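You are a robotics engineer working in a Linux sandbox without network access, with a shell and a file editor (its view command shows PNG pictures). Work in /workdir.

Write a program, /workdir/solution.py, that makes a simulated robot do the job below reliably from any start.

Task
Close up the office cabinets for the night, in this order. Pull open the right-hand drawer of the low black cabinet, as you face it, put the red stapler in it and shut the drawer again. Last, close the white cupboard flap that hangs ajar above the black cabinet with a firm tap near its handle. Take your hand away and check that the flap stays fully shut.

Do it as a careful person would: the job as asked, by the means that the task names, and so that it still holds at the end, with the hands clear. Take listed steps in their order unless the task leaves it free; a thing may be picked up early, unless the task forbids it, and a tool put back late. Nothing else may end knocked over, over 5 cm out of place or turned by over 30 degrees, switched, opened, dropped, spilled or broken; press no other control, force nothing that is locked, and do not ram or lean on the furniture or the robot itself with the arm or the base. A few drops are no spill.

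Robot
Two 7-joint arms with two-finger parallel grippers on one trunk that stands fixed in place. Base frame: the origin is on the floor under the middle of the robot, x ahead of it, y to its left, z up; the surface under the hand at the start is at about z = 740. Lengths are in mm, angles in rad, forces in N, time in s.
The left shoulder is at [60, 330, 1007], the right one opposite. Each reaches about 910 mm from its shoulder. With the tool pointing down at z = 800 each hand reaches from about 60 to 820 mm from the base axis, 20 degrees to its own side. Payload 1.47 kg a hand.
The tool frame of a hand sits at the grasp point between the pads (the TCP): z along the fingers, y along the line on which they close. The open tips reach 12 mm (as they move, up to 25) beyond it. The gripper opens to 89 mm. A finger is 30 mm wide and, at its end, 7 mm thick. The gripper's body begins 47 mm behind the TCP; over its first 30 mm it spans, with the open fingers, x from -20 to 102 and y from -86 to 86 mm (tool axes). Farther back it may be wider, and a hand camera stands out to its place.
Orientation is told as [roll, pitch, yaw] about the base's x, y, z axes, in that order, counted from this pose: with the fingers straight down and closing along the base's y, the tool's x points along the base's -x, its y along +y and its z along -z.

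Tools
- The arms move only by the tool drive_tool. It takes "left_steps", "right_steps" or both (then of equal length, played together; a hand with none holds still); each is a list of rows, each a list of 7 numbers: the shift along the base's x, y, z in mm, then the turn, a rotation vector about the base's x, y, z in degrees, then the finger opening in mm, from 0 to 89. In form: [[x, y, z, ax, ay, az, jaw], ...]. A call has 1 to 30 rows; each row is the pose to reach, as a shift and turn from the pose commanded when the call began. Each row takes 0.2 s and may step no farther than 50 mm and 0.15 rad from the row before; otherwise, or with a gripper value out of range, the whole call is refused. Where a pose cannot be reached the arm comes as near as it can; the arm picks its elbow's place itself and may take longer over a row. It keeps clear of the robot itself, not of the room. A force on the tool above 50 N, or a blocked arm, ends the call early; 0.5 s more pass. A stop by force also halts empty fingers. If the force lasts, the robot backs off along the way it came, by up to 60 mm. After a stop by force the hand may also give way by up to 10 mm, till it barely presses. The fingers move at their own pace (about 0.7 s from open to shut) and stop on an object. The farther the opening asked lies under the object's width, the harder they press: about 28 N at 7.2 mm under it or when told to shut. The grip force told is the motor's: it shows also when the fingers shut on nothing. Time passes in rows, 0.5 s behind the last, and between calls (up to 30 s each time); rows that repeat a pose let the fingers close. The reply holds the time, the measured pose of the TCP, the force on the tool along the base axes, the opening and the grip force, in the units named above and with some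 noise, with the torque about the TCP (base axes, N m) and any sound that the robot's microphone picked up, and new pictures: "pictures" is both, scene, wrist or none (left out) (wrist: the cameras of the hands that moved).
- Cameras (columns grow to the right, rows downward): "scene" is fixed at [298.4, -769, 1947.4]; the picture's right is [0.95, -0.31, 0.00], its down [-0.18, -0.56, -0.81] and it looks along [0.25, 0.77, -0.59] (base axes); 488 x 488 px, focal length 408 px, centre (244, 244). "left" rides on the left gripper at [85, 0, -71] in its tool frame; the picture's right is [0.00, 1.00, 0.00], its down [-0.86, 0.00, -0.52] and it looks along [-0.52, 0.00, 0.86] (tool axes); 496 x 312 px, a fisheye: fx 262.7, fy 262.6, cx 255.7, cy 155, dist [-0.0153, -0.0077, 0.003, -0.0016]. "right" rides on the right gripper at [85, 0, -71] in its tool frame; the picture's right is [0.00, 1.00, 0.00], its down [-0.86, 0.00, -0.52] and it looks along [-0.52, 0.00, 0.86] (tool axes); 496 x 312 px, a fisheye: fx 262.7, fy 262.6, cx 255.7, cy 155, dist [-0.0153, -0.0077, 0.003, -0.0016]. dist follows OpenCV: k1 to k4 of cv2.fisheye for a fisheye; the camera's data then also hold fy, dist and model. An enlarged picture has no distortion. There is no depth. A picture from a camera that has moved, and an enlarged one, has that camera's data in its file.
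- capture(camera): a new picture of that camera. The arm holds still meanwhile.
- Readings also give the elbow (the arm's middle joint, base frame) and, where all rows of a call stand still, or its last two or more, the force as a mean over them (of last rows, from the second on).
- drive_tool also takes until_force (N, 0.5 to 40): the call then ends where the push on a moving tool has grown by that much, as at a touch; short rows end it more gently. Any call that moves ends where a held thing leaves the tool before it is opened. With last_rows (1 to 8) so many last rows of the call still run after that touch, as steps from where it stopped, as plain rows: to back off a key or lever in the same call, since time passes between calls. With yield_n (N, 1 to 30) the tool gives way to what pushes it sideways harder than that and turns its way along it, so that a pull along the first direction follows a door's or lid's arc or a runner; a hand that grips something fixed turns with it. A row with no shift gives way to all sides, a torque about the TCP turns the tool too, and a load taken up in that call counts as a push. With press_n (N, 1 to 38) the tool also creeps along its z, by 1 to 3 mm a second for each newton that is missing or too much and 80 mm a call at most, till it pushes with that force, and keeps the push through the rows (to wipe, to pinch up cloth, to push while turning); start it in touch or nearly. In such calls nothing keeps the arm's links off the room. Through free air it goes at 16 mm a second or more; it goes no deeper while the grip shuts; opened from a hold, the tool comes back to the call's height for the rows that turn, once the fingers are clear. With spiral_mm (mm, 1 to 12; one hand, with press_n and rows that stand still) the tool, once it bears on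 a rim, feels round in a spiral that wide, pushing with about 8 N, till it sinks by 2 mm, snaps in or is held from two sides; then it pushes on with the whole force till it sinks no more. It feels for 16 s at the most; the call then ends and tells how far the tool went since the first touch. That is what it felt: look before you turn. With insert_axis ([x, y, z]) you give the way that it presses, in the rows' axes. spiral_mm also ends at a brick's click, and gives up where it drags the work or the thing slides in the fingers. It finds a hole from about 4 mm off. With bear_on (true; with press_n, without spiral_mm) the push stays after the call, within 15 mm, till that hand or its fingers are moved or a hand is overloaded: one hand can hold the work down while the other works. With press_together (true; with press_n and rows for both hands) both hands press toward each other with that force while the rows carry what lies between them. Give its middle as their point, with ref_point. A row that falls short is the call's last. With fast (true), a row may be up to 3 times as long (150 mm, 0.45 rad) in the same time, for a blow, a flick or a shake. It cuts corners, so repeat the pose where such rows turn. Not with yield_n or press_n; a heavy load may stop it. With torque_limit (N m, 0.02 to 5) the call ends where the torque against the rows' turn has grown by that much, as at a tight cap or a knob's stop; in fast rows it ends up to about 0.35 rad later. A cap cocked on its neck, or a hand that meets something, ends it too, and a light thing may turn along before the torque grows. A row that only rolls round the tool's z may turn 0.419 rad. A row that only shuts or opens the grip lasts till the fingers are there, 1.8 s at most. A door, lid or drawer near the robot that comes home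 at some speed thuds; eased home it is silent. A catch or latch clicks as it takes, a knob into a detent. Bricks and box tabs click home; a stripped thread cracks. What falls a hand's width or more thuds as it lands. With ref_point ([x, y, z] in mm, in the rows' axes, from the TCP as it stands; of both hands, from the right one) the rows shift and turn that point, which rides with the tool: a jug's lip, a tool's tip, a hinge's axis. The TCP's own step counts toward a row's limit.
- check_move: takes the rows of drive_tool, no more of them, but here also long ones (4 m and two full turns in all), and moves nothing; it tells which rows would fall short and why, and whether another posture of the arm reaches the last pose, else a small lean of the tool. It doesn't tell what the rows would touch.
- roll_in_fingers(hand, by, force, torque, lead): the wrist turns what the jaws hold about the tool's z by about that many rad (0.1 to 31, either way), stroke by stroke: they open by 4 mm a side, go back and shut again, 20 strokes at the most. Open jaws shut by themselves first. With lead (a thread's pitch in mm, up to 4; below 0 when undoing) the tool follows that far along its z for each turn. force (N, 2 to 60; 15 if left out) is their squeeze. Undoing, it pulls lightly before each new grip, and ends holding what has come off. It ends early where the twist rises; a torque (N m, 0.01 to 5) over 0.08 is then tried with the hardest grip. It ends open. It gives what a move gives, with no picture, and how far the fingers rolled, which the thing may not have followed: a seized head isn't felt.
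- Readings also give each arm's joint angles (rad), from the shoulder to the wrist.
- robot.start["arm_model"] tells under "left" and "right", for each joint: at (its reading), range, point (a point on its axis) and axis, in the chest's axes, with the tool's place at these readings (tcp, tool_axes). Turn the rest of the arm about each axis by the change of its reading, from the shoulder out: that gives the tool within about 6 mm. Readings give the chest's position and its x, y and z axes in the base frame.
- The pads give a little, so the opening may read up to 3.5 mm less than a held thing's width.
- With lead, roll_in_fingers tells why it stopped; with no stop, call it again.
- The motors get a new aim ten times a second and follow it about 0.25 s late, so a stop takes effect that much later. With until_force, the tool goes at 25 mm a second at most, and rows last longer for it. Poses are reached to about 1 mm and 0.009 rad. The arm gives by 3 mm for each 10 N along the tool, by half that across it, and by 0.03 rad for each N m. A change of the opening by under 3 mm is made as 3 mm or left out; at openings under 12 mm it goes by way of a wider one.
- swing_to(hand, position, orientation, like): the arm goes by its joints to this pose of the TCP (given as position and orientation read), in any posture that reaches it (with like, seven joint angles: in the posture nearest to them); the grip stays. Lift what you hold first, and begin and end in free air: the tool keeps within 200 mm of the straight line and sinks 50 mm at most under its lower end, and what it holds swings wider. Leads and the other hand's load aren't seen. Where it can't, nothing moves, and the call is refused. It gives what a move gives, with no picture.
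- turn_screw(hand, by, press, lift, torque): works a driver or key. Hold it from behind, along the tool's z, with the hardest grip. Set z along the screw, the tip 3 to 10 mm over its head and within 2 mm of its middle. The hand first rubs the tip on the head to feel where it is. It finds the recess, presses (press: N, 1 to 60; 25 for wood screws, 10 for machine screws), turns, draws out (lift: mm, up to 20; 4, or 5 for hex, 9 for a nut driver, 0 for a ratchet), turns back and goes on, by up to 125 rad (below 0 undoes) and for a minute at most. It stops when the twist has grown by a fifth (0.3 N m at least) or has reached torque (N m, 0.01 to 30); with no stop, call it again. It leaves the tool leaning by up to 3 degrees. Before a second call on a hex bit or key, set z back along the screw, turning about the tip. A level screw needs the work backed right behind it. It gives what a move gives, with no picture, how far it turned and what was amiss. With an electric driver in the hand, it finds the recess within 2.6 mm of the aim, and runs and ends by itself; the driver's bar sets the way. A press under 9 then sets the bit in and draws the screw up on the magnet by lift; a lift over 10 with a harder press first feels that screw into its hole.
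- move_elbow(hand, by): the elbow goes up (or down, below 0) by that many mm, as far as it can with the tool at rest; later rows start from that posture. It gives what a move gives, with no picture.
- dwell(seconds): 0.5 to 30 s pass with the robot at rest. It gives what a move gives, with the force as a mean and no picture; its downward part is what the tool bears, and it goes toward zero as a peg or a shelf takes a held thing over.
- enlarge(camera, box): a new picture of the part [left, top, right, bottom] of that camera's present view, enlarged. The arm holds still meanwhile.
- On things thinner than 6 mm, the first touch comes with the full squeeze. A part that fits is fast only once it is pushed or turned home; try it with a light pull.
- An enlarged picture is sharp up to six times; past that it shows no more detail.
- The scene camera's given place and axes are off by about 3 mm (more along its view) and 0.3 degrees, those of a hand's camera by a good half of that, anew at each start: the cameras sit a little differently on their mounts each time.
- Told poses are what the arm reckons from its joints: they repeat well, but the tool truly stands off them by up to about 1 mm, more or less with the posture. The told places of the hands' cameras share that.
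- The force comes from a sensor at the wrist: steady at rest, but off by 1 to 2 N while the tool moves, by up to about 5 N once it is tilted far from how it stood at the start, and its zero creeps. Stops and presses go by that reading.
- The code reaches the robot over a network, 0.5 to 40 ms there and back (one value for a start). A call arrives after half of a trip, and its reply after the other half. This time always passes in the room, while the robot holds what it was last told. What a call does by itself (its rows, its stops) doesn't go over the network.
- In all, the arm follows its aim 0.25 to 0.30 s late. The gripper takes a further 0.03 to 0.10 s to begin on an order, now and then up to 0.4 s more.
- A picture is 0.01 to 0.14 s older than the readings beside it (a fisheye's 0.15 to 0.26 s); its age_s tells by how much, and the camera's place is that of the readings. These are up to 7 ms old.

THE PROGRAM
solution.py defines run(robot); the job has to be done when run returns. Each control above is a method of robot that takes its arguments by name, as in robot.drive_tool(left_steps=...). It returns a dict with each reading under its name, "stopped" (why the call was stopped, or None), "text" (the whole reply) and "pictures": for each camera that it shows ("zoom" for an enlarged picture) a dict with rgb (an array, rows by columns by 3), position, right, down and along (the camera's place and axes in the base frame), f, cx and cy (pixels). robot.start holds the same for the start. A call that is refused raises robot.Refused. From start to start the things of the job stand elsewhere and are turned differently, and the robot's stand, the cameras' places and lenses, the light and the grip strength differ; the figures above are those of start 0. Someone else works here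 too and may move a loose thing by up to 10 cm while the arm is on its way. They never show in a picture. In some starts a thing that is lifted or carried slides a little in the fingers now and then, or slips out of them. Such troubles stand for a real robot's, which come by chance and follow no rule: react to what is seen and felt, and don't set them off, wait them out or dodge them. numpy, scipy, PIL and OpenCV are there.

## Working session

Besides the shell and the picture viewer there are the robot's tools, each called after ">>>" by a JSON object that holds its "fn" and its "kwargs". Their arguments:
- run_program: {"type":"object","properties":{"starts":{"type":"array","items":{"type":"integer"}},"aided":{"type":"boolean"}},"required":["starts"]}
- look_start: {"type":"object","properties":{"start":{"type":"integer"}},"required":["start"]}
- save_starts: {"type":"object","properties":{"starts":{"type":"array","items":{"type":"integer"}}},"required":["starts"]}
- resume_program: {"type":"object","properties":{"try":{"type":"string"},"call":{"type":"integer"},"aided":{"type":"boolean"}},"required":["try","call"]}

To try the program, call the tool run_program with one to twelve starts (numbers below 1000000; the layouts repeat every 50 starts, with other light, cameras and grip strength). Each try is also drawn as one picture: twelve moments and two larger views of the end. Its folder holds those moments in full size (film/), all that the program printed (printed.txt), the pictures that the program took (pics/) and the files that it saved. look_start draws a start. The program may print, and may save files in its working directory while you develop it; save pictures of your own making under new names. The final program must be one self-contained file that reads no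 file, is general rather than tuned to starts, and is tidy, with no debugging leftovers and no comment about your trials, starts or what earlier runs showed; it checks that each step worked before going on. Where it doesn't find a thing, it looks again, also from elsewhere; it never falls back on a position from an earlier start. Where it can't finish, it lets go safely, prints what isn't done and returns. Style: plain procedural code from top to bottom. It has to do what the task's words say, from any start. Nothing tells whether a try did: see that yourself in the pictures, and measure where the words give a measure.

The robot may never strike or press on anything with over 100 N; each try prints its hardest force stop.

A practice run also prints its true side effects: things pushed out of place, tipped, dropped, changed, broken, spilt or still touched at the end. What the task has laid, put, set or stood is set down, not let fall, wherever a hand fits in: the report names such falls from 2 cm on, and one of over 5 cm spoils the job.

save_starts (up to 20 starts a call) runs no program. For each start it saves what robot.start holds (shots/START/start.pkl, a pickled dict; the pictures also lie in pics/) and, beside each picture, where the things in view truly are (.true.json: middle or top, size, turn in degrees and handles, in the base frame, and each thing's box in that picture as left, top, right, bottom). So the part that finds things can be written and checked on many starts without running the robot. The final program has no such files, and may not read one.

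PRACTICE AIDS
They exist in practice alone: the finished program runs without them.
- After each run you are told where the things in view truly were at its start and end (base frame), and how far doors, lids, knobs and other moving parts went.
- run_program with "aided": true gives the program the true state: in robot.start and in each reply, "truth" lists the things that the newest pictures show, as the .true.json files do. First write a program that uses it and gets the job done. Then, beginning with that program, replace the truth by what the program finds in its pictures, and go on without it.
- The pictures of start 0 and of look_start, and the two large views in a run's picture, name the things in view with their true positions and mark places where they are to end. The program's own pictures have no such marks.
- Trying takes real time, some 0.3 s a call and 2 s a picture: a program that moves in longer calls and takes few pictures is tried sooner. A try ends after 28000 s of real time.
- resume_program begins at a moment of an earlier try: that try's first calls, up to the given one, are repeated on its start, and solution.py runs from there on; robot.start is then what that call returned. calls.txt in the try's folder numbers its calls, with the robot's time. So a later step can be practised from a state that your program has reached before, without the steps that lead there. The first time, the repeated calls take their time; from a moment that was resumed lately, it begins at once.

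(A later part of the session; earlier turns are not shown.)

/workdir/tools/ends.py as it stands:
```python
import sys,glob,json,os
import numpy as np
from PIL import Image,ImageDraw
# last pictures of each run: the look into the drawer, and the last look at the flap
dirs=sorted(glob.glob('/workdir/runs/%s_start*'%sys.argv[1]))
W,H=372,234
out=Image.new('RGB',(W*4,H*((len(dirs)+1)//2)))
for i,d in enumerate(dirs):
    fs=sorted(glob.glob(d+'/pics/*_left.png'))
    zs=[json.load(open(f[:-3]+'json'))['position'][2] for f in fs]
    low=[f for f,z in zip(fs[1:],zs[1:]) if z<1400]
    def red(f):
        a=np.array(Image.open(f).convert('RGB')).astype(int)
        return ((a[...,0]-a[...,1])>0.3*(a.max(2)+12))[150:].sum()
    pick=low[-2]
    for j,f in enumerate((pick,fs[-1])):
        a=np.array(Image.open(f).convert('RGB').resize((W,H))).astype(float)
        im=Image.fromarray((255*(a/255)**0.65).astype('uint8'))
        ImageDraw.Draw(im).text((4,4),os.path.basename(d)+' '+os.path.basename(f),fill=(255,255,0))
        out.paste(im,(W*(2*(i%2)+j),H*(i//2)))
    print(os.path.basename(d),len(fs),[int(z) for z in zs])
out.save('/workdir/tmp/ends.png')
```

View /workdir/tmp/s.png

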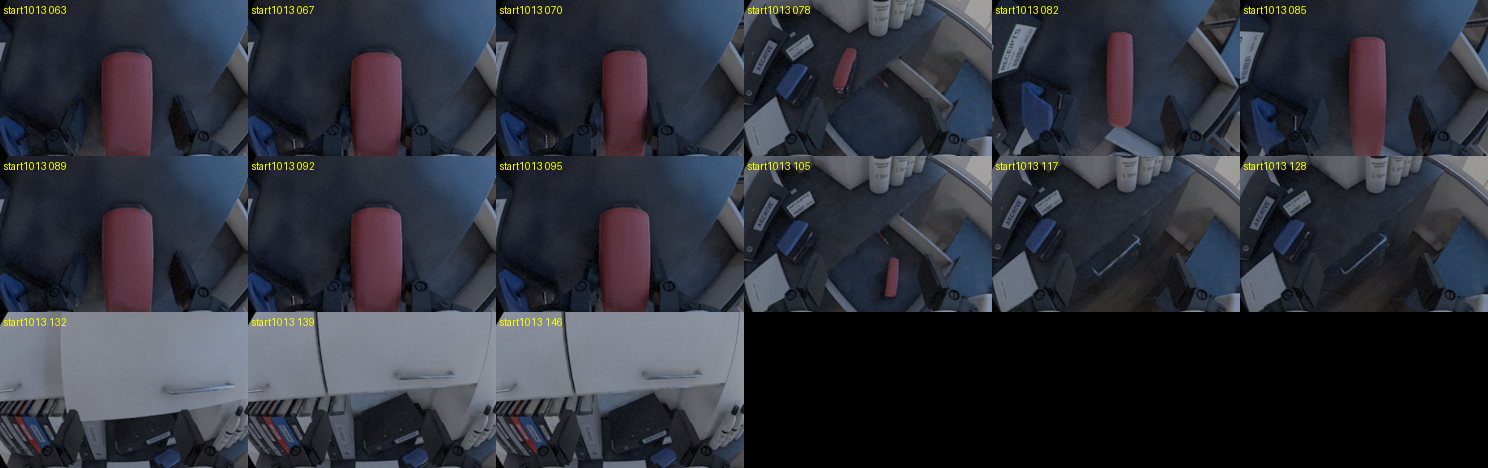

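>>> {"fn": "run_program", "kwargs": {"starts": [1024,1025,1026,1027,1028,1029,1030,1031,1032,1033,1034,1035]}}

```text
start 1024: the program ran to its end; ended at 122 s after 63 calls; force stops 0; side effects: none; picture: runs/099_start1024/film.png
truly, at the start (base frame, mm): right base drawer middle [438.0, 734.0, 841.0], slid to 0.0 (shut 0.0, open 374.0); stapler middle [479.0, 595.0, 971.0], turned -150.0 degrees; right cupboard flap middle [234.0, 688.0, 1580.0], turned to 20.0 degrees (shut 0.0, open 85.0); stapler arm middle [478.0, 594.0, 996.0], turned to -0.0 degrees (shut 0.0, open 9.0); hole punch lever middle [274.0, 680.0, 1013.0], turned to -0.0 degrees (shut 0.0, open 16.0)
truly, at the end (base frame, mm): right base drawer middle [438.0, 734.0, 841.0], slid to 0.0 (shut 0.0, open 374.0); right cupboard flap middle [234.0, 759.0, 1571.0], turned to -0.0 degrees (shut 0.0, open 85.0)
truly, parts that move: right base drawer slides from 0 (shut) to 374 (open) mm: 0 at the start, 0 to 298.4 on the way, 0 at the end; right cupboard flap turns from 0 (shut) to 85 (open) degrees: 20 at the start, -0 to 20 on the way, -0 at the end; stapler arm turns from 0 (shut) to 9 (open) degrees: -0 at the start, -0 to -0 on the way, -0 at the end; hole punch lever turns from 0 (shut) to 16 (open) degrees: -0 at the start, -0 to -0 on the way, -0 at the end; middle base drawer slides from 0 (shut) to 374 (open) mm: 0 at the start, 0 to 0 on the way, 0 at the end; right base door turns from 0 (shut) to 100 (open) degrees: 0 at the start, 0 to 0 on the way, 0 at the end
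Done: the stapler is in the shut drawer, and the flap stays shut.

start 1025: the program ran to its end; ended at 190 s after 120 calls; force stops 1, the hardest at 50 N; side effects: none; picture: runs/099_start1025/film.png
truly, at the start (base frame, mm): right base drawer middle [899.0, 138.0, 841.0], slid to 0.0 (shut 0.0, open 374.0); stapler middle [902.0, 48.0, 971.0], turned -171.0 degrees; right cupboard flap middle [722.0, 250.0, 1580.0], turned to 20.0 degrees (shut 0.0, open 85.0); price list middle [580.0, 339.0, 959.0], turned 39.0 degrees; service log middle [318.0, 601.0, 961.0], turned 45.0 degrees; colour meter middle [477.0, -432.0, 855.0], turned -105.0 degrees
truly, at the end (base frame, mm): right base drawer middle [899.0, 138.0, 841.0], slid to -0.0 (shut 0.0, open 374.0); right cupboard flap middle [773.0, 300.0, 1571.0], turned to 0.0 degrees (shut 0.0, open 85.0)
truly, parts that move: right base drawer slides from 0 (shut) to 374 (open) mm: 0 at the start, 0 to 296.8 on the way, -0 at the end; right cupboard flap turns from 0 (shut) to 85 (open) degrees: 20 at the start, -0 to 20 on the way, 0 at the end; hole punch lever turns from 0 (shut) to 16 (open) degrees: -0 at the start, -0 to -0 on the way, -0 at the end; stapler arm turns from 0 (shut) to 9 (open) degrees: -0 at the start, -0 to 0.7 on the way, -0 at the end; middle base drawer slides from 0 (shut) to 374 (open) mm: 0 at the start, 0 to 0 on the way, 0 at the end; right base door turns from 0 (shut) to 100 (open) degrees: 0 at the start, 0 to 0 on the way, 0 at the end
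Done: the stapler is in the shut drawer, and the flap stays shut.

start 1026: the program ran to its end; ended at 127 s after 63 calls; force stops 0; side effects: none; picture: runs/099_start1026/film.png
truly, at the start (base frame, mm): right base drawer middle [438.0, 734.0, 841.0], slid to 0.0 (shut 0.0, open 374.0); stapler middle [488.0, 634.0, 971.0], turned -86.0 degrees; right cupboard flap middle [234.0, 688.0, 1580.0], turned to 20.0 degrees (shut 0.0, open 85.0); stapler arm middle [488.0, 633.0, 996.0], turned to -0.0 degrees (shut 0.0, open 9.0); hole punch lever middle [274.0, 680.0, 1013.0], turned to -0.0 degrees (shut 0.0, open 16.0)
truly, at the end (base frame, mm): right base drawer middle [438.0, 734.0, 841.0], slid to 0.0 (shut 0.0, open 374.0); right cupboard flap middle [234.0, 759.0, 1571.0], turned to -0.0 degrees (shut 0.0, open 85.0)
truly, parts that move: right base drawer slides from 0 (shut) to 374 (open) mm: 0 at the start, 0 to 299.4 on the way, 0 at the end; right cupboard flap turns from 0 (shut) to 85 (open) degrees: 20 at the start, -0 to 20 on the way, -0 at the end; stapler arm turns from 0 (shut) to 9 (open) degrees: -0 at the start, -0 to -0 on the way, -0 at the end; hole punch lever turns from 0 (shut) to 16 (open) degrees: -0 at the start, -0 to -0 on the way, -0 at the end; middle base drawer slides from 0 (shut) to 374 (open) mm: 0 at the start, 0 to 0 on the way, 0 at the end; right base door turns from 0 (shut) to 100 (open) degrees: 0 at the start, 0 to 0 on the way, 0 at the end
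Done: the stapler is in the shut drawer, and the flap stays shut.

start 1027: the program ran to its end; ended at 166 s after 94 calls; force stops 0; side effects: none; picture: runs/099_start1027/film.png
truly, at the start (base frame, mm): right base drawer middle [864.0, 174.0, 841.0], slid to 0.0 (shut 0.0, open 374.0); stapler middle [835.0, 69.0, 971.0], turned -56.0 degrees; right cupboard flap middle [687.0, 285.0, 1580.0], turned to 20.0 degrees (shut 0.0, open 85.0); price list middle [544.0, 375.0, 959.0], turned 39.0 degrees; colour meter middle [442.0, -397.0, 855.0], turned -105.0 degrees; service log middle [283.0, 636.0, 961.0], turned 45.0 degrees; hole punch lever middle [710.0, 252.0, 1013.0], turned to -0.0 degrees (shut 0.0, open 16.0)
truly, at the end (base frame, mm): right base drawer middle [864.0, 174.0, 841.0], slid to 0.0 (shut 0.0, open 374.0); right cupboard flap middle [737.0, 336.0, 1571.0], turned to 0.0 degrees (shut 0.0, open 85.0); mains cable spool middle [417.0, -785.0, 925.0], turned -135.0 degrees
truly, parts that move: right base drawer slides from 0 (shut) to 374 (open) mm: 0 at the start, 0 to 297.5 on the way, 0 at the end; right cupboard flap turns from 0 (shut) to 85 (open) degrees: 20 at the start, 0 to 20 on the way, 0 at the end; hole punch lever turns from 0 (shut) to 16 (open) degrees: -0 at the start, -0 to -0 on the way, -0 at the end; stapler arm turns from 0 (shut) to 9 (open) degrees: -0 at the start, -0 to -0 on the way, -0 at the end; middle base drawer slides from 0 (shut) to 374 (open) mm: 0 at the start, 0 to 0 on the way, 0 at the end; right base door turns from 0 (shut) to 100 (open) degrees: 0 at the start, 0 to 0 on the way, 0 at the end
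Done: the stapler is in the shut drawer, and the flap stays shut.

start 1028: the program ran to its end; ended at 154 s after 89 calls; force stops 0; side effects: none; picture: runs/099_start1028/film.png
truly, at the start (base frame, mm): right base drawer middle [828.0, 138.0, 841.0], slid to 0.0 (shut 0.0, open 374.0); stapler middle [844.0, 77.0, 971.0], turned 45.0 degrees; right cupboard flap middle [652.0, 250.0, 1580.0], turned to 20.0 degrees (shut 0.0, open 85.0); price list middle [509.0, 339.0, 959.0], turned 39.0 degrees; service log middle [247.0, 601.0, 961.0], turned 45.0 degrees; colour meter middle [407.0, -432.0, 855.0], turned -105.0 degrees; grants binder middle [594.0, 608.0, 1112.0], turned -45.0 degrees; leases binder middle [547.0, 655.0, 1112.0], turned -45.0 degrees; hole punch lever middle [674.0, 217.0, 1013.0], turned to -0.0 degrees (shut 0.0, open 16.0); travel binder middle [501.0, 701.0, 1112.0], turned -45.0 degrees; middle base drawer middle [516.0, 451.0, 841.0], slid to 0.0 (shut 0.0, open 374.0)
truly, at the end (base frame, mm): right base drawer middle [828.0, 138.0, 841.0], slid to -0.0 (shut 0.0, open 374.0); right cupboard flap middle [702.0, 300.0, 1571.0], turned to 0.0 degrees (shut 0.0, open 85.0); colour meter middle [407.0, -432.0, 855.0], turned -105.0 degrees; mains cable spool middle [382.0, -820.0, 925.0], turned -135.0 degrees
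truly, parts that move: right base drawer slides from 0 (shut) to 374 (open) mm: 0 at the start, 0 to 298.3 on the way, -0 at the end; right cupboard flap turns from 0 (shut) to 85 (open) degrees: 20 at the start, 0 to 20 on the way, 0 at the end; hole punch lever turns from 0 (shut) to 16 (open) degrees: -0 at the start, -0 to -0 on the way, -0 at the end; middle base drawer slides from 0 (shut) to 374 (open) mm: 0 at the start, 0 to 0 on the way, 0 at the end; stapler arm turns from 0 (shut) to 9 (open) degrees: -0 at the start, -0 to 0.3 on the way, -0 at the end; right base door turns from 0 (shut) to 100 (open) degrees: 0 at the start, 0 to 0 on the way, 0 at the end
Done: the stapler is in the shut drawer, and the flap stays shut.

start 1029: the program ran to its end; ended at 119 s after 63 calls; force stops 0; side effects: none; picture: runs/099_start1029/film.png
truly, at the start (base frame, mm): right base drawer middle [438.0, 684.0, 841.0], slid to 0.0 (shut 0.0, open 374.0); stapler middle [482.0, 625.0, 971.0], turned 12.0 degrees; right cupboard flap middle [234.0, 638.0, 1580.0], turned to 20.0 degrees (shut 0.0, open 85.0); hole punch lever middle [274.0, 630.0, 1013.0], turned to -0.0 degrees (shut 0.0, open 16.0); stapler arm middle [483.0, 625.0, 996.0], turned to -0.0 degrees (shut 0.0, open 9.0); hole punch middle [270.0, 640.0, 974.0], turned 20.0 degrees; sealed deionised water bottle middle [630.0, 630.0, 1110.0], turned -30.0 degrees
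truly, at the end (base frame, mm): right base drawer middle [438.0, 684.0, 841.0], slid to 0.0 (shut 0.0, open 374.0); right cupboard flap middle [234.0, 709.0, 1571.0], turned to 0.0 degrees (shut 0.0, open 85.0)
truly, parts that move: right base drawer slides from 0 (shut) to 374 (open) mm: 0 at the start, 0 to 298.2 on the way, 0 at the end; right cupboard flap turns from 0 (shut) to 85 (open) degrees: 20 at the start, 0 to 20 on the way, 0 at the end; hole punch lever turns from 0 (shut) to 16 (open) degrees: -0 at the start, -0 to -0 on the way, -0 at the end; stapler arm turns from 0 (shut) to 9 (open) degrees: -0 at the start, -0 to -0 on the way, -0 at the end; middle base drawer slides from 0 (shut) to 374 (open) mm: 0 at the start, 0 to 0 on the way, 0 at the end; right base door turns from 0 (shut) to 100 (open) degrees: 0 at the start, 0 to 0 on the way, 0 at the end
Done: the stapler is in the shut drawer, and the flap stays shut.

start 1030: the program ran to its end; ended at 141 s after 84 calls; force stops 0; side effects: none; picture: runs/099_start1030/film.png
truly, at the start (base frame, mm): right base drawer middle [899.0, 138.0, 841.0], slid to 0.0 (shut 0.0, open 374.0); stapler middle [884.0, 57.0, 971.0], turned -165.0 degrees; right cupboard flap middle [722.0, 250.0, 1580.0], turned to 20.0 degrees (shut 0.0, open 85.0); price list middle [580.0, 339.0, 959.0], turned 39.0 degrees; service log middle [318.0, 601.0, 961.0], turned 45.0 degrees; colour meter middle [477.0, -432.0, 855.0], turned -105.0 degrees
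truly, at the end (base frame, mm): right base drawer middle [899.0, 138.0, 841.0], slid to 0.0 (shut 0.0, open 374.0); right cupboard flap middle [773.0, 300.0, 1571.0], turned to -0.0 degrees (shut 0.0, open 85.0)
truly, parts that move: right base drawer slides from 0 (shut) to 374 (open) mm: 0 at the start, 0 to 297.9 on the way, 0 at the end; right cupboard flap turns from 0 (shut) to 85 (open) degrees: 20 at the start, -0 to 20 on the way, -0 at the end; hole punch lever turns from 0 (shut) to 16 (open) degrees: -0 at the start, -0 to -0 on the way, -0 at the end; stapler arm turns from 0 (shut) to 9 (open) degrees: -0 at the start, -0 to -0 on the way, -0 at the end; middle base drawer slides from 0 (shut) to 374 (open) mm: 0 at the start, 0 to 0 on the way, 0 at the end; right base door turns from 0 (shut) to 100 (open) degrees: 0 at the start, 0 to 0 on the way, 0 at the end
The stapler slipped out of the fingers.
Done: the stapler is in the shut drawer, and the flap stays shut.

start 1031: the program ran to its end; ended at 146 s after 87 calls; force stops 0; side effects: none; picture: runs/099_start1031/film.png
truly, at the start (base frame, mm): right base drawer middle [438.0, 684.0, 841.0], slid to 0.0 (shut 0.0, open 374.0); stapler middle [457.0, 623.0, 971.0], turned 82.0 degrees; right cupboard flap middle [234.0, 638.0, 1580.0], turned to 20.0 degrees (shut 0.0, open 85.0); hole punch lever middle [274.0, 630.0, 1013.0], turned to -0.0 degrees (shut 0.0, open 16.0); stapler arm middle [457.0, 624.0, 996.0], turned to -0.0 degrees (shut 0.0, open 9.0); hole punch middle [270.0, 640.0, 974.0], turned 20.0 degrees; sealed deionised water bottle middle [630.0, 630.0, 1110.0], turned -30.0 degrees
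truly, at the end (base frame, mm): right base drawer middle [438.0, 684.0, 841.0], slid to -0.0 (shut 0.0, open 374.0); right cupboard flap middle [234.0, 709.0, 1571.0], turned to 0.0 degrees (shut 0.0, open 85.0)
truly, parts that move: right base drawer slides from 0 (shut) to 374 (open) mm: 0 at the start, 0 to 298.5 on the way, -0 at the end; right cupboard flap turns from 0 (shut) to 85 (open) degrees: 20 at the start, 0 to 20 on the way, 0 at the end; hole punch lever turns from 0 (shut) to 16 (open) degrees: -0 at the start, -0 to -0 on the way, -0 at the end; stapler arm turns from 0 (shut) to 9 (open) degrees: -0 at the start, -0 to 2.7 on the way, -0 at the end; middle base drawer slides from 0 (shut) to 374 (open) mm: 0 at the start, 0 to 0 on the way, 0 at the end; right base door turns from 0 (shut) to 100 (open) degrees: 0 at the start, 0 to 0 on the way, 0 at the end
The stapler slipped out of the fingers.
Done: the stapler is in the shut drawer, and the flap stays shut.

start 1032: the program ran to its end; ended at 155 s after 89 calls; force stops 1, the hardest at 50 N; side effects: none; picture: runs/099_start1032/film.png
truly, at the start (base frame, mm): right base drawer middle [899.0, 138.0, 841.0], slid to 0.0 (shut 0.0, open 374.0); stapler middle [894.0, 60.0, 971.0], turned 134.0 degrees; right cupboard flap middle [722.0, 250.0, 1580.0], turned to 20.0 degrees (shut 0.0, open 85.0); price list middle [580.0, 339.0, 959.0], turned 39.0 degrees; service log middle [318.0, 601.0, 961.0], turned 45.0 degrees; colour meter middle [477.0, -432.0, 855.0], turned -105.0 degrees
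truly, at the end (base frame, mm): right base drawer middle [899.0, 138.0, 841.0], slid to 0.0 (shut 0.0, open 374.0); right cupboard flap middle [773.0, 300.0, 1571.0], turned to 0.0 degrees (shut 0.0, open 85.0)
truly, parts that move: right base drawer slides from 0 (shut) to 374 (open) mm: 0 at the start, 0 to 296.8 on the way, 0 at the end; right cupboard flap turns from 0 (shut) to 85 (open) degrees: 20 at the start, -0 to 20 on the way, 0 at the end; hole punch lever turns from 0 (shut) to 16 (open) degrees: -0 at the start, -0 to -0 on the way, -0 at the end; stapler arm turns from 0 (shut) to 9 (open) degrees: -0 at the start, -0 to 0.8 on the way, -0 at the end; middle base drawer slides from 0 (shut) to 374 (open) mm: 0 at the start, 0 to 0 on the way, 0 at the end; right base door turns from 0 (shut) to 100 (open) degrees: 0 at the start, 0 to 0 on the way, 0 at the end
Done: the stapler is in the shut drawer, and the flap stays shut.

start 1033: the program ran to its end; ended at 138 s after 78 calls; force stops 1, the hardest at 50 N; side effects: none; picture: runs/099_start1033/film.png
truly, at the start (base frame, mm): right base drawer middle [438.0, 734.0, 841.0], slid to 0.0 (shut 0.0, open 374.0); stapler middle [474.0, 644.0, 971.0], turned 75.0 degrees; right cupboard flap middle [234.0, 688.0, 1580.0], turned to 20.0 degrees (shut 0.0, open 85.0); hole punch lever middle [274.0, 680.0, 1013.0], turned to -0.0 degrees (shut 0.0, open 16.0); stapler arm middle [474.0, 645.0, 996.0], turned to -0.0 degrees (shut 0.0, open 9.0)
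truly, at the end (base frame, mm): right base drawer middle [438.0, 734.0, 841.0], slid to 0.1 (shut 0.0, open 374.0); right cupboard flap middle [234.0, 759.0, 1571.0], turned to 0.0 degrees (shut 0.0, open 85.0)
truly, parts that move: right base drawer slides from 0 (shut) to 374 (open) mm: 0 at the start, 0 to 297.7 on the way, 0.1 at the end; right cupboard flap turns from 0 (shut) to 85 (open) degrees: 20 at the start, 0 to 20 on the way, 0 at the end; hole punch lever turns from 0 (shut) to 16 (open) degrees: -0 at the start, -0 to -0 on the way, -0 at the end; stapler arm turns from 0 (shut) to 9 (open) degrees: -0 at the start, -0 to 0.2 on the way, -0 at the end; middle base drawer slides from 0 (shut) to 374 (open) mm: 0 at the start, 0 to 0 on the way, 0 at the end; right base door turns from 0 (shut) to 100 (open) degrees: 0 at the start, 0 to 0 on the way, 0 at the end
Done: the stapler is in the shut drawer, and the flap stays shut.

start 1034: the program ran to its end; ended at 194 s after 118 calls; force stops 0; side effects: none; picture: runs/099_start1034/film.png
truly, at the start (base frame, mm): right base drawer middle [864.0, 174.0, 841.0], slid to 0.0 (shut 0.0, open 374.0); stapler middle [926.0, 144.0, 971.0], turned -120.0 degrees; right cupboard flap middle [687.0, 285.0, 1580.0], turned to 20.0 degrees (shut 0.0, open 85.0); price list middle [544.0, 375.0, 959.0], turned 39.0 degrees; colour meter middle [442.0, -397.0, 855.0], turned -105.0 degrees; service log middle [283.0, 636.0, 961.0], turned 45.0 degrees; hole punch lever middle [710.0, 252.0, 1013.0], turned to -0.0 degrees (shut 0.0, open 16.0)
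truly, at the end (base frame, mm): right base drawer middle [864.0, 174.0, 841.0], slid to 0.0 (shut 0.0, open 374.0); right cupboard flap middle [737.0, 336.0, 1571.0], turned to 0.0 degrees (shut 0.0, open 85.0); mains cable spool middle [417.0, -785.0, 925.0], turned -135.0 degrees
truly, parts that move: right base drawer slides from 0 (shut) to 374 (open) mm: 0 at the start, 0 to 296.4 on the way, 0 at the end; right cupboard flap turns from 0 (shut) to 85 (open) degrees: 20 at the start, 0 to 20 on the way, 0 at the end; hole punch lever turns from 0 (shut) to 16 (open) degrees: -0 at the start, -0 to -0 on the way, -0 at the end; stapler arm turns from 0 (shut) to 9 (open) degrees: -0 at the start, -0 to 2.2 on the way, -0 at the end; middle base drawer slides from 0 (shut) to 374 (open) mm: 0 at the start, 0 to 0 on the way, 0 at the end; right base door turns from 0 (shut) to 100 (open) degrees: 0 at the start, 0 to 0 on the way, 0 at the end
The stapler slipped out of the fingers.
Done: the stapler is in the shut drawer, and the flap stays shut.

start 1035: the program ran to its end; ended at 122 s after 63 calls; force stops 1, the hardest at 50 N; side effects: none; picture: runs/099_start1035/film.png
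truly, at the start (base frame, mm): right base drawer middle [828.0, 138.0, 841.0], slid to 0.0 (shut 0.0, open 374.0); stapler middle [739.0, 32.0, 971.0], turned -23.0 degrees; right cupboard flap middle [652.0, 250.0, 1580.0], turned to 20.0 degrees (shut 0.0, open 85.0); price list middle [509.0, 339.0, 959.0], turned 39.0 degrees; service log middle [247.0, 601.0, 961.0], turned 45.0 degrees; colour meter middle [407.0, -432.0, 855.0], turned -105.0 degrees; grants binder middle [594.0, 608.0, 1112.0], turned -45.0 degrees; leases binder middle [547.0, 655.0, 1112.0], turned -45.0 degrees; hole punch lever middle [674.0, 217.0, 1013.0], turned to -0.0 degrees (shut 0.0, open 16.0); travel binder middle [501.0, 701.0, 1112.0], turned -45.0 degrees; middle base drawer middle [516.0, 451.0, 841.0], slid to 0.0 (shut 0.0, open 374.0)
truly, at the end (base frame, mm): right base drawer middle [828.0, 138.0, 841.0], slid to -0.0 (shut 0.0, open 374.0); right cupboard flap middle [702.0, 300.0, 1571.0], turned to 0.0 degrees (shut 0.0, open 85.0); colour meter middle [407.0, -432.0, 855.0], turned -105.0 degrees; mains cable spool middle [382.0, -820.0, 925.0], turned -135.0 degrees
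truly, parts that move: right base drawer slides from 0 (shut) to 374 (open) mm: 0 at the start, 0 to 298.5 on the way, -0 at the end; right cupboard flap turns from 0 (shut) to 85 (open) degrees: 20 at the start, 0 to 20 on the way, 0 at the end; hole punch lever turns from 0 (shut) to 16 (open) degrees: -0 at the start, -0 to -0 on the way, -0 at the end; middle base drawer slides from 0 (shut) to 374 (open) mm: 0 at the start, 0 to 0 on the way, 0 at the end; stapler arm turns from 0 (shut) to 9 (open) degrees: -0 at the start, -0 to -0 on the way, -0 at the end; right base door turns from 0 (shut) to 100 (open) degrees: 0 at the start, 0 to 0 on the way, 0 at the end
Done: the stapler is in the shut drawer, and the flap stays shut.
```

```bash
cd /workdir && python3 tools/ends.py 099 && grep -L "^Done" runs/099_*/printed.txt; grep -l slipped runs/099_*/printed.txt
```

```text
099_start1024 13 [1299, 1297, 1298, 1297, 1162, 1104, 1060, 1061, 1073, 1298, 1298, 1574, 1574]
099_start1025 28 [1299, 1298, 1298, 1298, 1176, 1133, 1109, 1109, 1121, 1298, 1180, 1126, 1179, 1177, 1129, 1099, 1100, 1111, 1298, 1182, 1129, 1089, 1091, 1102, 1298, 1298, 1574, 1573]
099_start1026 13 [1299, 1298, 1298, 1299, 1162, 1105, 1061, 1061, 1072, 1298, 1299, 1574, 1574]
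099_start1027 20 [1299, 1298, 1299, 1298, 1193, 1145, 1110, 1111, 1124, 1298, 1182, 1128, 1088, 1088, 1101, 1299, 1298, 1574, 1573, 1574]
099_start1028 19 [1299, 1298, 1298, 1298, 1183, 1134, 1100, 1100, 1113, 1299, 1182, 1128, 1088, 1088, 1100, 1298, 1298, 1574, 1574]
099_start1029 13 [1300, 1298, 1298, 1298, 1176, 1121, 1078, 1078, 1089, 1298, 1299, 1574, 1574]
099_start1030 19 [1300, 1298, 1297, 1298, 1168, 1123, 1095, 1096, 1108, 1298, 1034, 978, 935, 935, 946, 1298, 1298, 1574, 1574]
099_start1031 19 [1299, 1298, 1298, 1298, 1178, 1120, 1078, 1078, 1089, 1298, 1034, 977, 935, 934, 947, 1298, 1299, 1574, 1574]
099_start1032 19 [1299, 1299, 1299, 1299, 1177, 1130, 1104, 1105, 1116, 1298, 1187, 1136, 1096, 1097, 1109, 1300, 1300, 1576, 1574]
099_start1033 17 [1299, 1297, 1298, 1298, 1176, 1120, 1176, 1298, 1188, 1135, 1100, 1100, 1111, 1297, 1298, 1574, 1575]
099_start1034 26 [1299, 1298, 1298, 1298, 1144, 1101, 1077, 1081, 1090, 1298, 1170, 1120, 1091, 1093, 1105, 1298, 1180, 1126, 1086, 1086, 1098, 1298, 1298, 1574, 1574, 1575]
099_start1035 13 [1300, 1298, 1298, 1298, 1181, 1128, 1088, 1089, 1100, 1298, 1298, 1574, 1574]
runs/099_start1030/printed.txt
runs/099_start1031/printed.txt
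runs/099_start1034/printed.txt
```

View /workdir/tmp/ends.png

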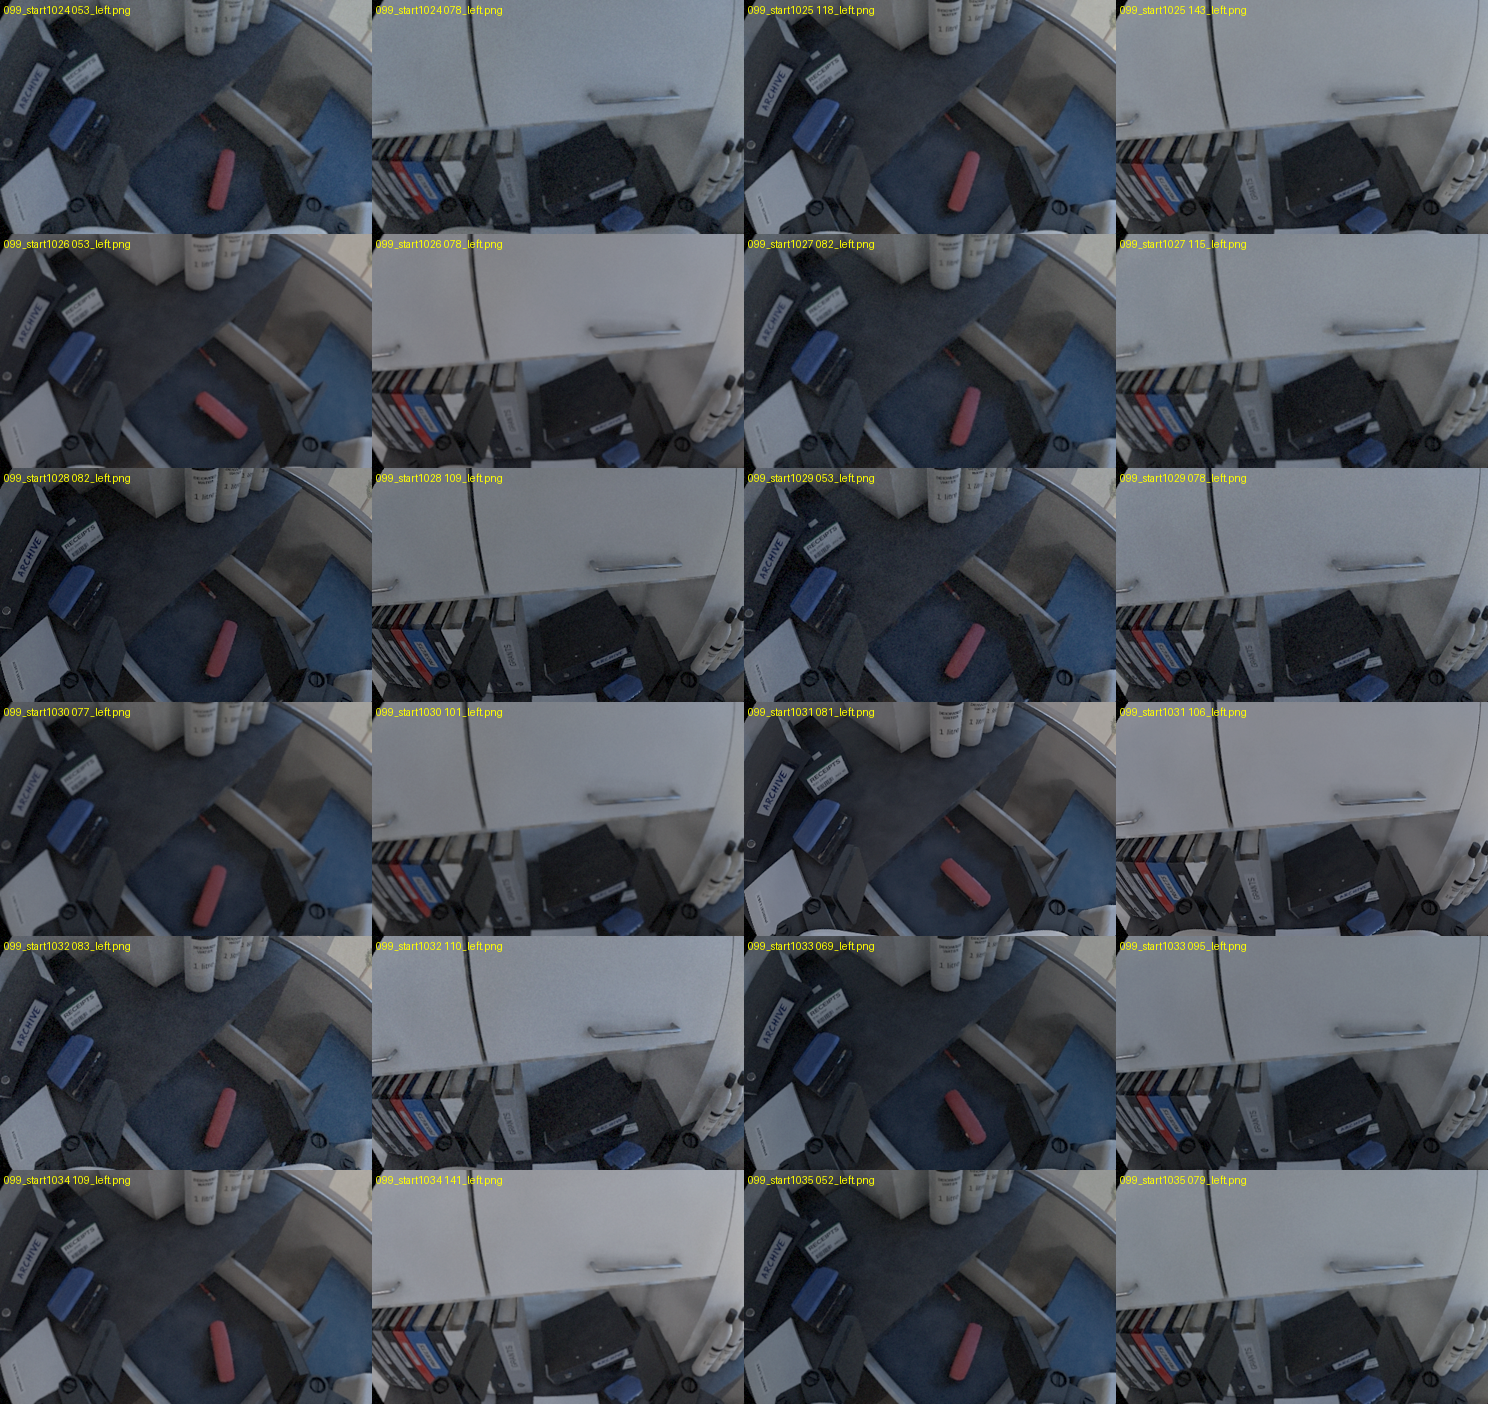

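>>> {"fn": "run_program", "kwargs": {"starts": [1036,1037,1038,1039,1040,1041,1042]}}

```text
start 1036: the program ran to its end; ended at 146 s after 85 calls; force stops 0; side effects: none; picture: runs/100_start1036/film.png
truly, at the start (base frame, mm): right base drawer middle [438.0, 734.0, 841.0], slid to 0.0 (shut 0.0, open 374.0); stapler middle [467.0, 713.0, 971.0], turned 32.0 degrees; right cupboard flap middle [234.0, 688.0, 1580.0], turned to 20.0 degrees (shut 0.0, open 85.0); hole punch lever middle [274.0, 680.0, 1013.0], turned to -0.0 degrees (shut 0.0, open 16.0)
truly, at the end (base frame, mm): right base drawer middle [438.0, 734.0, 841.0], slid to 0.0 (shut 0.0, open 374.0); right cupboard flap middle [234.0, 759.0, 1571.0], turned to 0.0 degrees (shut 0.0, open 85.0)
truly, parts that move: right base drawer slides from 0 (shut) to 374 (open) mm: 0 at the start, 0 to 298.7 on the way, 0 at the end; right cupboard flap turns from 0 (shut) to 85 (open) degrees: 20 at the start, 0 to 20 on the way, 0 at the end; hole punch lever turns from 0 (shut) to 16 (open) degrees: -0 at the start, -0 to -0 on the way, -0 at the end; stapler arm turns from 0 (shut) to 9 (open) degrees: -0 at the start, -0 to -0 on the way, -0 at the end; middle base drawer slides from 0 (shut) to 374 (open) mm: 0 at the start, 0 to 0 on the way, 0 at the end; right base door turns from 0 (shut) to 100 (open) degrees: 0 at the start, 0 to 0 on the way, 0 at the end
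The stapler slipped out of the fingers.
Done: the stapler is in the shut drawer, and the flap stays shut.

start 1037: the program ran to its end; ended at 151 s after 88 calls; force stops 0; side effects: none; picture: runs/100_start1037/film.png
truly, at the start (base frame, mm): right base drawer middle [899.0, 138.0, 841.0], slid to 0.0 (shut 0.0, open 374.0); stapler middle [858.0, 26.0, 971.0], turned -125.0 degrees; right cupboard flap middle [722.0, 250.0, 1580.0], turned to 20.0 degrees (shut 0.0, open 85.0); price list middle [580.0, 339.0, 959.0], turned 39.0 degrees; service log middle [318.0, 601.0, 961.0], turned 45.0 degrees; colour meter middle [477.0, -432.0, 855.0], turned -105.0 degrees
truly, at the end (base frame, mm): right base drawer middle [899.0, 138.0, 841.0], slid to 0.0 (shut 0.0, open 374.0); right cupboard flap middle [773.0, 300.0, 1571.0], turned to 0.1 degrees (shut 0.0, open 85.0)
truly, parts that move: right base drawer slides from 0 (shut) to 374 (open) mm: 0 at the start, 0 to 295.7 on the way, 0 at the end; right cupboard flap turns from 0 (shut) to 85 (open) degrees: 20 at the start, 0.1 to 20 on the way, 0.1 at the end; stapler arm turns from 0 (shut) to 9 (open) degrees: -0 at the start, -0 to -0 on the way, -0 at the end; hole punch lever turns from 0 (shut) to 16 (open) degrees: -0 at the start, -0 to -0 on the way, -0 at the end; middle base drawer slides from 0 (shut) to 374 (open) mm: 0 at the start, 0 to 0 on the way, 0 at the end; right base door turns from 0 (shut) to 100 (open) degrees: 0 at the start, 0 to 0 on the way, 0 at the end
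Done: the stapler is in the shut drawer, and the flap stays shut.

start 1038: the program ran to its end; ended at 150 s after 89 calls; force stops 1, the hardest at 50 N; side effects: none; picture: runs/100_start1038/film.png
truly, at the start (base frame, mm): right base drawer middle [864.0, 174.0, 841.0], slid to 0.0 (shut 0.0, open 374.0); stapler middle [892.0, 104.0, 971.0], turned 50.0 degrees; right cupboard flap middle [687.0, 285.0, 1580.0], turned to 20.0 degrees (shut 0.0, open 85.0); price list middle [544.0, 375.0, 959.0], turned 39.0 degrees; colour meter middle [442.0, -397.0, 855.0], turned -105.0 degrees; service log middle [283.0, 636.0, 961.0], turned 45.0 degrees; hole punch lever middle [710.0, 252.0, 1013.0], turned to -0.0 degrees (shut 0.0, open 16.0)
truly, at the end (base frame, mm): right base drawer middle [864.0, 174.0, 841.0], slid to 0.0 (shut 0.0, open 374.0); right cupboard flap middle [737.0, 336.0, 1571.0], turned to 0.0 degrees (shut 0.0, open 85.0); mains cable spool middle [417.0, -785.0, 925.0], turned -135.0 degrees
truly, parts that move: right base drawer slides from 0 (shut) to 374 (open) mm: 0 at the start, 0 to 296 on the way, 0 at the end; right cupboard flap turns from 0 (shut) to 85 (open) degrees: 20 at the start, -0 to 20 on the way, 0 at the end; hole punch lever turns from 0 (shut) to 16 (open) degrees: -0 at the start, -0 to -0 on the way, -0 at the end; stapler arm turns from 0 (shut) to 9 (open) degrees: -0 at the start, -0 to -0 on the way, -0 at the end; middle base drawer slides from 0 (shut) to 374 (open) mm: 0 at the start, 0 to 0 on the way, 0 at the end; right base door turns from 0 (shut) to 100 (open) degrees: 0 at the start, 0 to 0 on the way, 0 at the end
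Done: the stapler is in the shut drawer, and the flap stays shut.

start 1039: the program ran to its end; ended at 151 s after 87 calls; force stops 0; side effects: none; picture: runs/100_start1039/film.png
truly, at the start (base frame, mm): right base drawer middle [899.0, 138.0, 841.0], slid to 0.0 (shut 0.0, open 374.0); stapler middle [915.0, 81.0, 971.0], turned 151.0 degrees; right cupboard flap middle [722.0, 250.0, 1580.0], turned to 20.0 degrees (shut 0.0, open 85.0); price list middle [580.0, 339.0, 959.0], turned 39.0 degrees; service log middle [318.0, 601.0, 961.0], turned 45.0 degrees; colour meter middle [477.0, -432.0, 855.0], turned -105.0 degrees
truly, at the end (base frame, mm): right base drawer middle [899.0, 138.0, 841.0], slid to -0.0 (shut 0.0, open 374.0); right cupboard flap middle [773.0, 300.0, 1571.0], turned to 0.0 degrees (shut 0.0, open 85.0)
truly, parts that move: right base drawer slides from 0 (shut) to 374 (open) mm: 0 at the start, 0 to 296.1 on the way, -0 at the end; right cupboard flap turns from 0 (shut) to 85 (open) degrees: 20 at the start, 0 to 20 on the way, 0 at the end; hole punch lever turns from 0 (shut) to 16 (open) degrees: -0 at the start, -0 to -0 on the way, -0 at the end; stapler arm turns from 0 (shut) to 9 (open) degrees: -0 at the start, -0 to -0 on the way, -0 at the end; middle base drawer slides from 0 (shut) to 374 (open) mm: 0 at the start, 0 to 0 on the way, 0 at the end; right base door turns from 0 (shut) to 100 (open) degrees: 0 at the start, 0 to 0 on the way, 0 at the end
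Done: the stapler is in the shut drawer, and the flap stays shut.

start 1040: the program ran to its end; ended at 125 s after 64 calls; force stops 0; side effects: none; picture: runs/100_start1040/film.png
truly, at the start (base frame, mm): right base drawer middle [864.0, 174.0, 841.0], slid to 0.0 (shut 0.0, open 374.0); stapler middle [826.0, 117.0, 971.0], turned -16.0 degrees; right cupboard flap middle [687.0, 285.0, 1580.0], turned to 20.0 degrees (shut 0.0, open 85.0); price list middle [544.0, 375.0, 959.0], turned 39.0 degrees; colour meter middle [442.0, -397.0, 855.0], turned -105.0 degrees; service log middle [283.0, 636.0, 961.0], turned 45.0 degrees; hole punch lever middle [710.0, 252.0, 1013.0], turned to -0.0 degrees (shut 0.0, open 16.0)
truly, at the end (base frame, mm): right base drawer middle [864.0, 174.0, 841.0], slid to -0.0 (shut 0.0, open 374.0); right cupboard flap middle [737.0, 336.0, 1571.0], turned to 0.0 degrees (shut 0.0, open 85.0); mains cable spool middle [417.0, -785.0, 925.0], turned -135.0 degrees
truly, parts that move: right base drawer slides from 0 (shut) to 374 (open) mm: 0 at the start, 0 to 296.7 on the way, -0 at the end; right cupboard flap turns from 0 (shut) to 85 (open) degrees: 20 at the start, 0 to 20 on the way, 0 at the end; hole punch lever turns from 0 (shut) to 16 (open) degrees: -0 at the start, -0 to -0 on the way, -0 at the end; stapler arm turns from 0 (shut) to 9 (open) degrees: -0 at the start, -0 to 0.2 on the way, -0 at the end; middle base drawer slides from 0 (shut) to 374 (open) mm: 0 at the start, 0 to 0 on the way, 0 at the end; right base door turns from 0 (shut) to 100 (open) degrees: 0 at the start, 0 to 0 on the way, 0 at the end
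Done: the stapler is in the shut drawer, and the flap stays shut.

start 1041: the program ran to its end; ended at 123 s after 64 calls; force stops 0; side effects: none; picture: runs/100_start1041/film.png
truly, at the start (base frame, mm): right base drawer middle [438.0, 684.0, 841.0], slid to 0.0 (shut 0.0, open 374.0); stapler middle [467.0, 529.0, 971.0], turned 19.0 degrees; right cupboard flap middle [234.0, 638.0, 1580.0], turned to 20.0 degrees (shut 0.0, open 85.0); stapler arm middle [468.0, 529.0, 996.0], turned to -0.0 degrees (shut 0.0, open 9.0); hole punch lever middle [274.0, 630.0, 1013.0], turned to -0.0 degrees (shut 0.0, open 16.0); hole punch middle [270.0, 640.0, 974.0], turned 20.0 degrees; sealed deionised water bottle middle [630.0, 630.0, 1110.0], turned -30.0 degrees
truly, at the end (base frame, mm): right base drawer middle [438.0, 684.0, 841.0], slid to -0.0 (shut 0.0, open 374.0); right cupboard flap middle [234.0, 709.0, 1571.0], turned to 0.0 degrees (shut 0.0, open 85.0)
truly, parts that move: right base drawer slides from 0 (shut) to 374 (open) mm: 0 at the start, 0 to 297.7 on the way, -0 at the end; right cupboard flap turns from 0 (shut) to 85 (open) degrees: 20 at the start, 0 to 20 on the way, 0 at the end; stapler arm turns from 0 (shut) to 9 (open) degrees: -0 at the start, -0 to -0 on the way, -0 at the end; hole punch lever turns from 0 (shut) to 16 (open) degrees: -0 at the start, -0 to -0 on the way, -0 at the end; middle base drawer slides from 0 (shut) to 374 (open) mm: 0 at the start, 0 to 0 on the way, 0 at the end; right base door turns from 0 (shut) to 100 (open) degrees: 0 at the start, 0 to 0 on the way, 0 at the end
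Done: the stapler is in the shut drawer, and the flap stays shut.

start 1042: the program ran to its end; ended at 130 s after 69 calls; force stops 0; side effects: none; picture: runs/100_start1042/film.png
truly, at the start (base frame, mm): right base drawer middle [864.0, 174.0, 841.0], slid to 0.0 (shut 0.0, open 374.0); stapler middle [825.0, 62.0, 971.0], turned -157.0 degrees; right cupboard flap middle [687.0, 285.0, 1580.0], turned to 20.0 degrees (shut 0.0, open 85.0); price list middle [544.0, 375.0, 959.0], turned 39.0 degrees; colour meter middle [442.0, -397.0, 855.0], turned -105.0 degrees; service log middle [283.0, 636.0, 961.0], turned 45.0 degrees; hole punch lever middle [710.0, 252.0, 1013.0], turned to -0.0 degrees (shut 0.0, open 16.0)
truly, at the end (base frame, mm): right base drawer middle [864.0, 174.0, 841.0], slid to -0.0 (shut 0.0, open 374.0); right cupboard flap middle [737.0, 336.0, 1571.0], turned to 0.0 degrees (shut 0.0, open 85.0); mains cable spool middle [417.0, -785.0, 925.0], turned -135.0 degrees
truly, parts that move: right base drawer slides from 0 (shut) to 374 (open) mm: 0 at the start, 0 to 296.2 on the way, -0 at the end; right cupboard flap turns from 0 (shut) to 85 (open) degrees: 20 at the start, 0 to 20 on the way, 0 at the end; hole punch lever turns from 0 (shut) to 16 (open) degrees: -0 at the start, -0 to -0 on the way, -0 at the end; stapler arm turns from 0 (shut) to 9 (open) degrees: -0 at the start, -0 to -0 on the way, -0 at the end; middle base drawer slides from 0 (shut) to 374 (open) mm: 0 at the start, 0 to 0 on the way, 0 at the end; right base door turns from 0 (shut) to 100 (open) degrees: 0 at the start, 0 to 0 on the way, 0 at the end
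Done: the stapler is in the shut drawer, and the flap stays shut.
```

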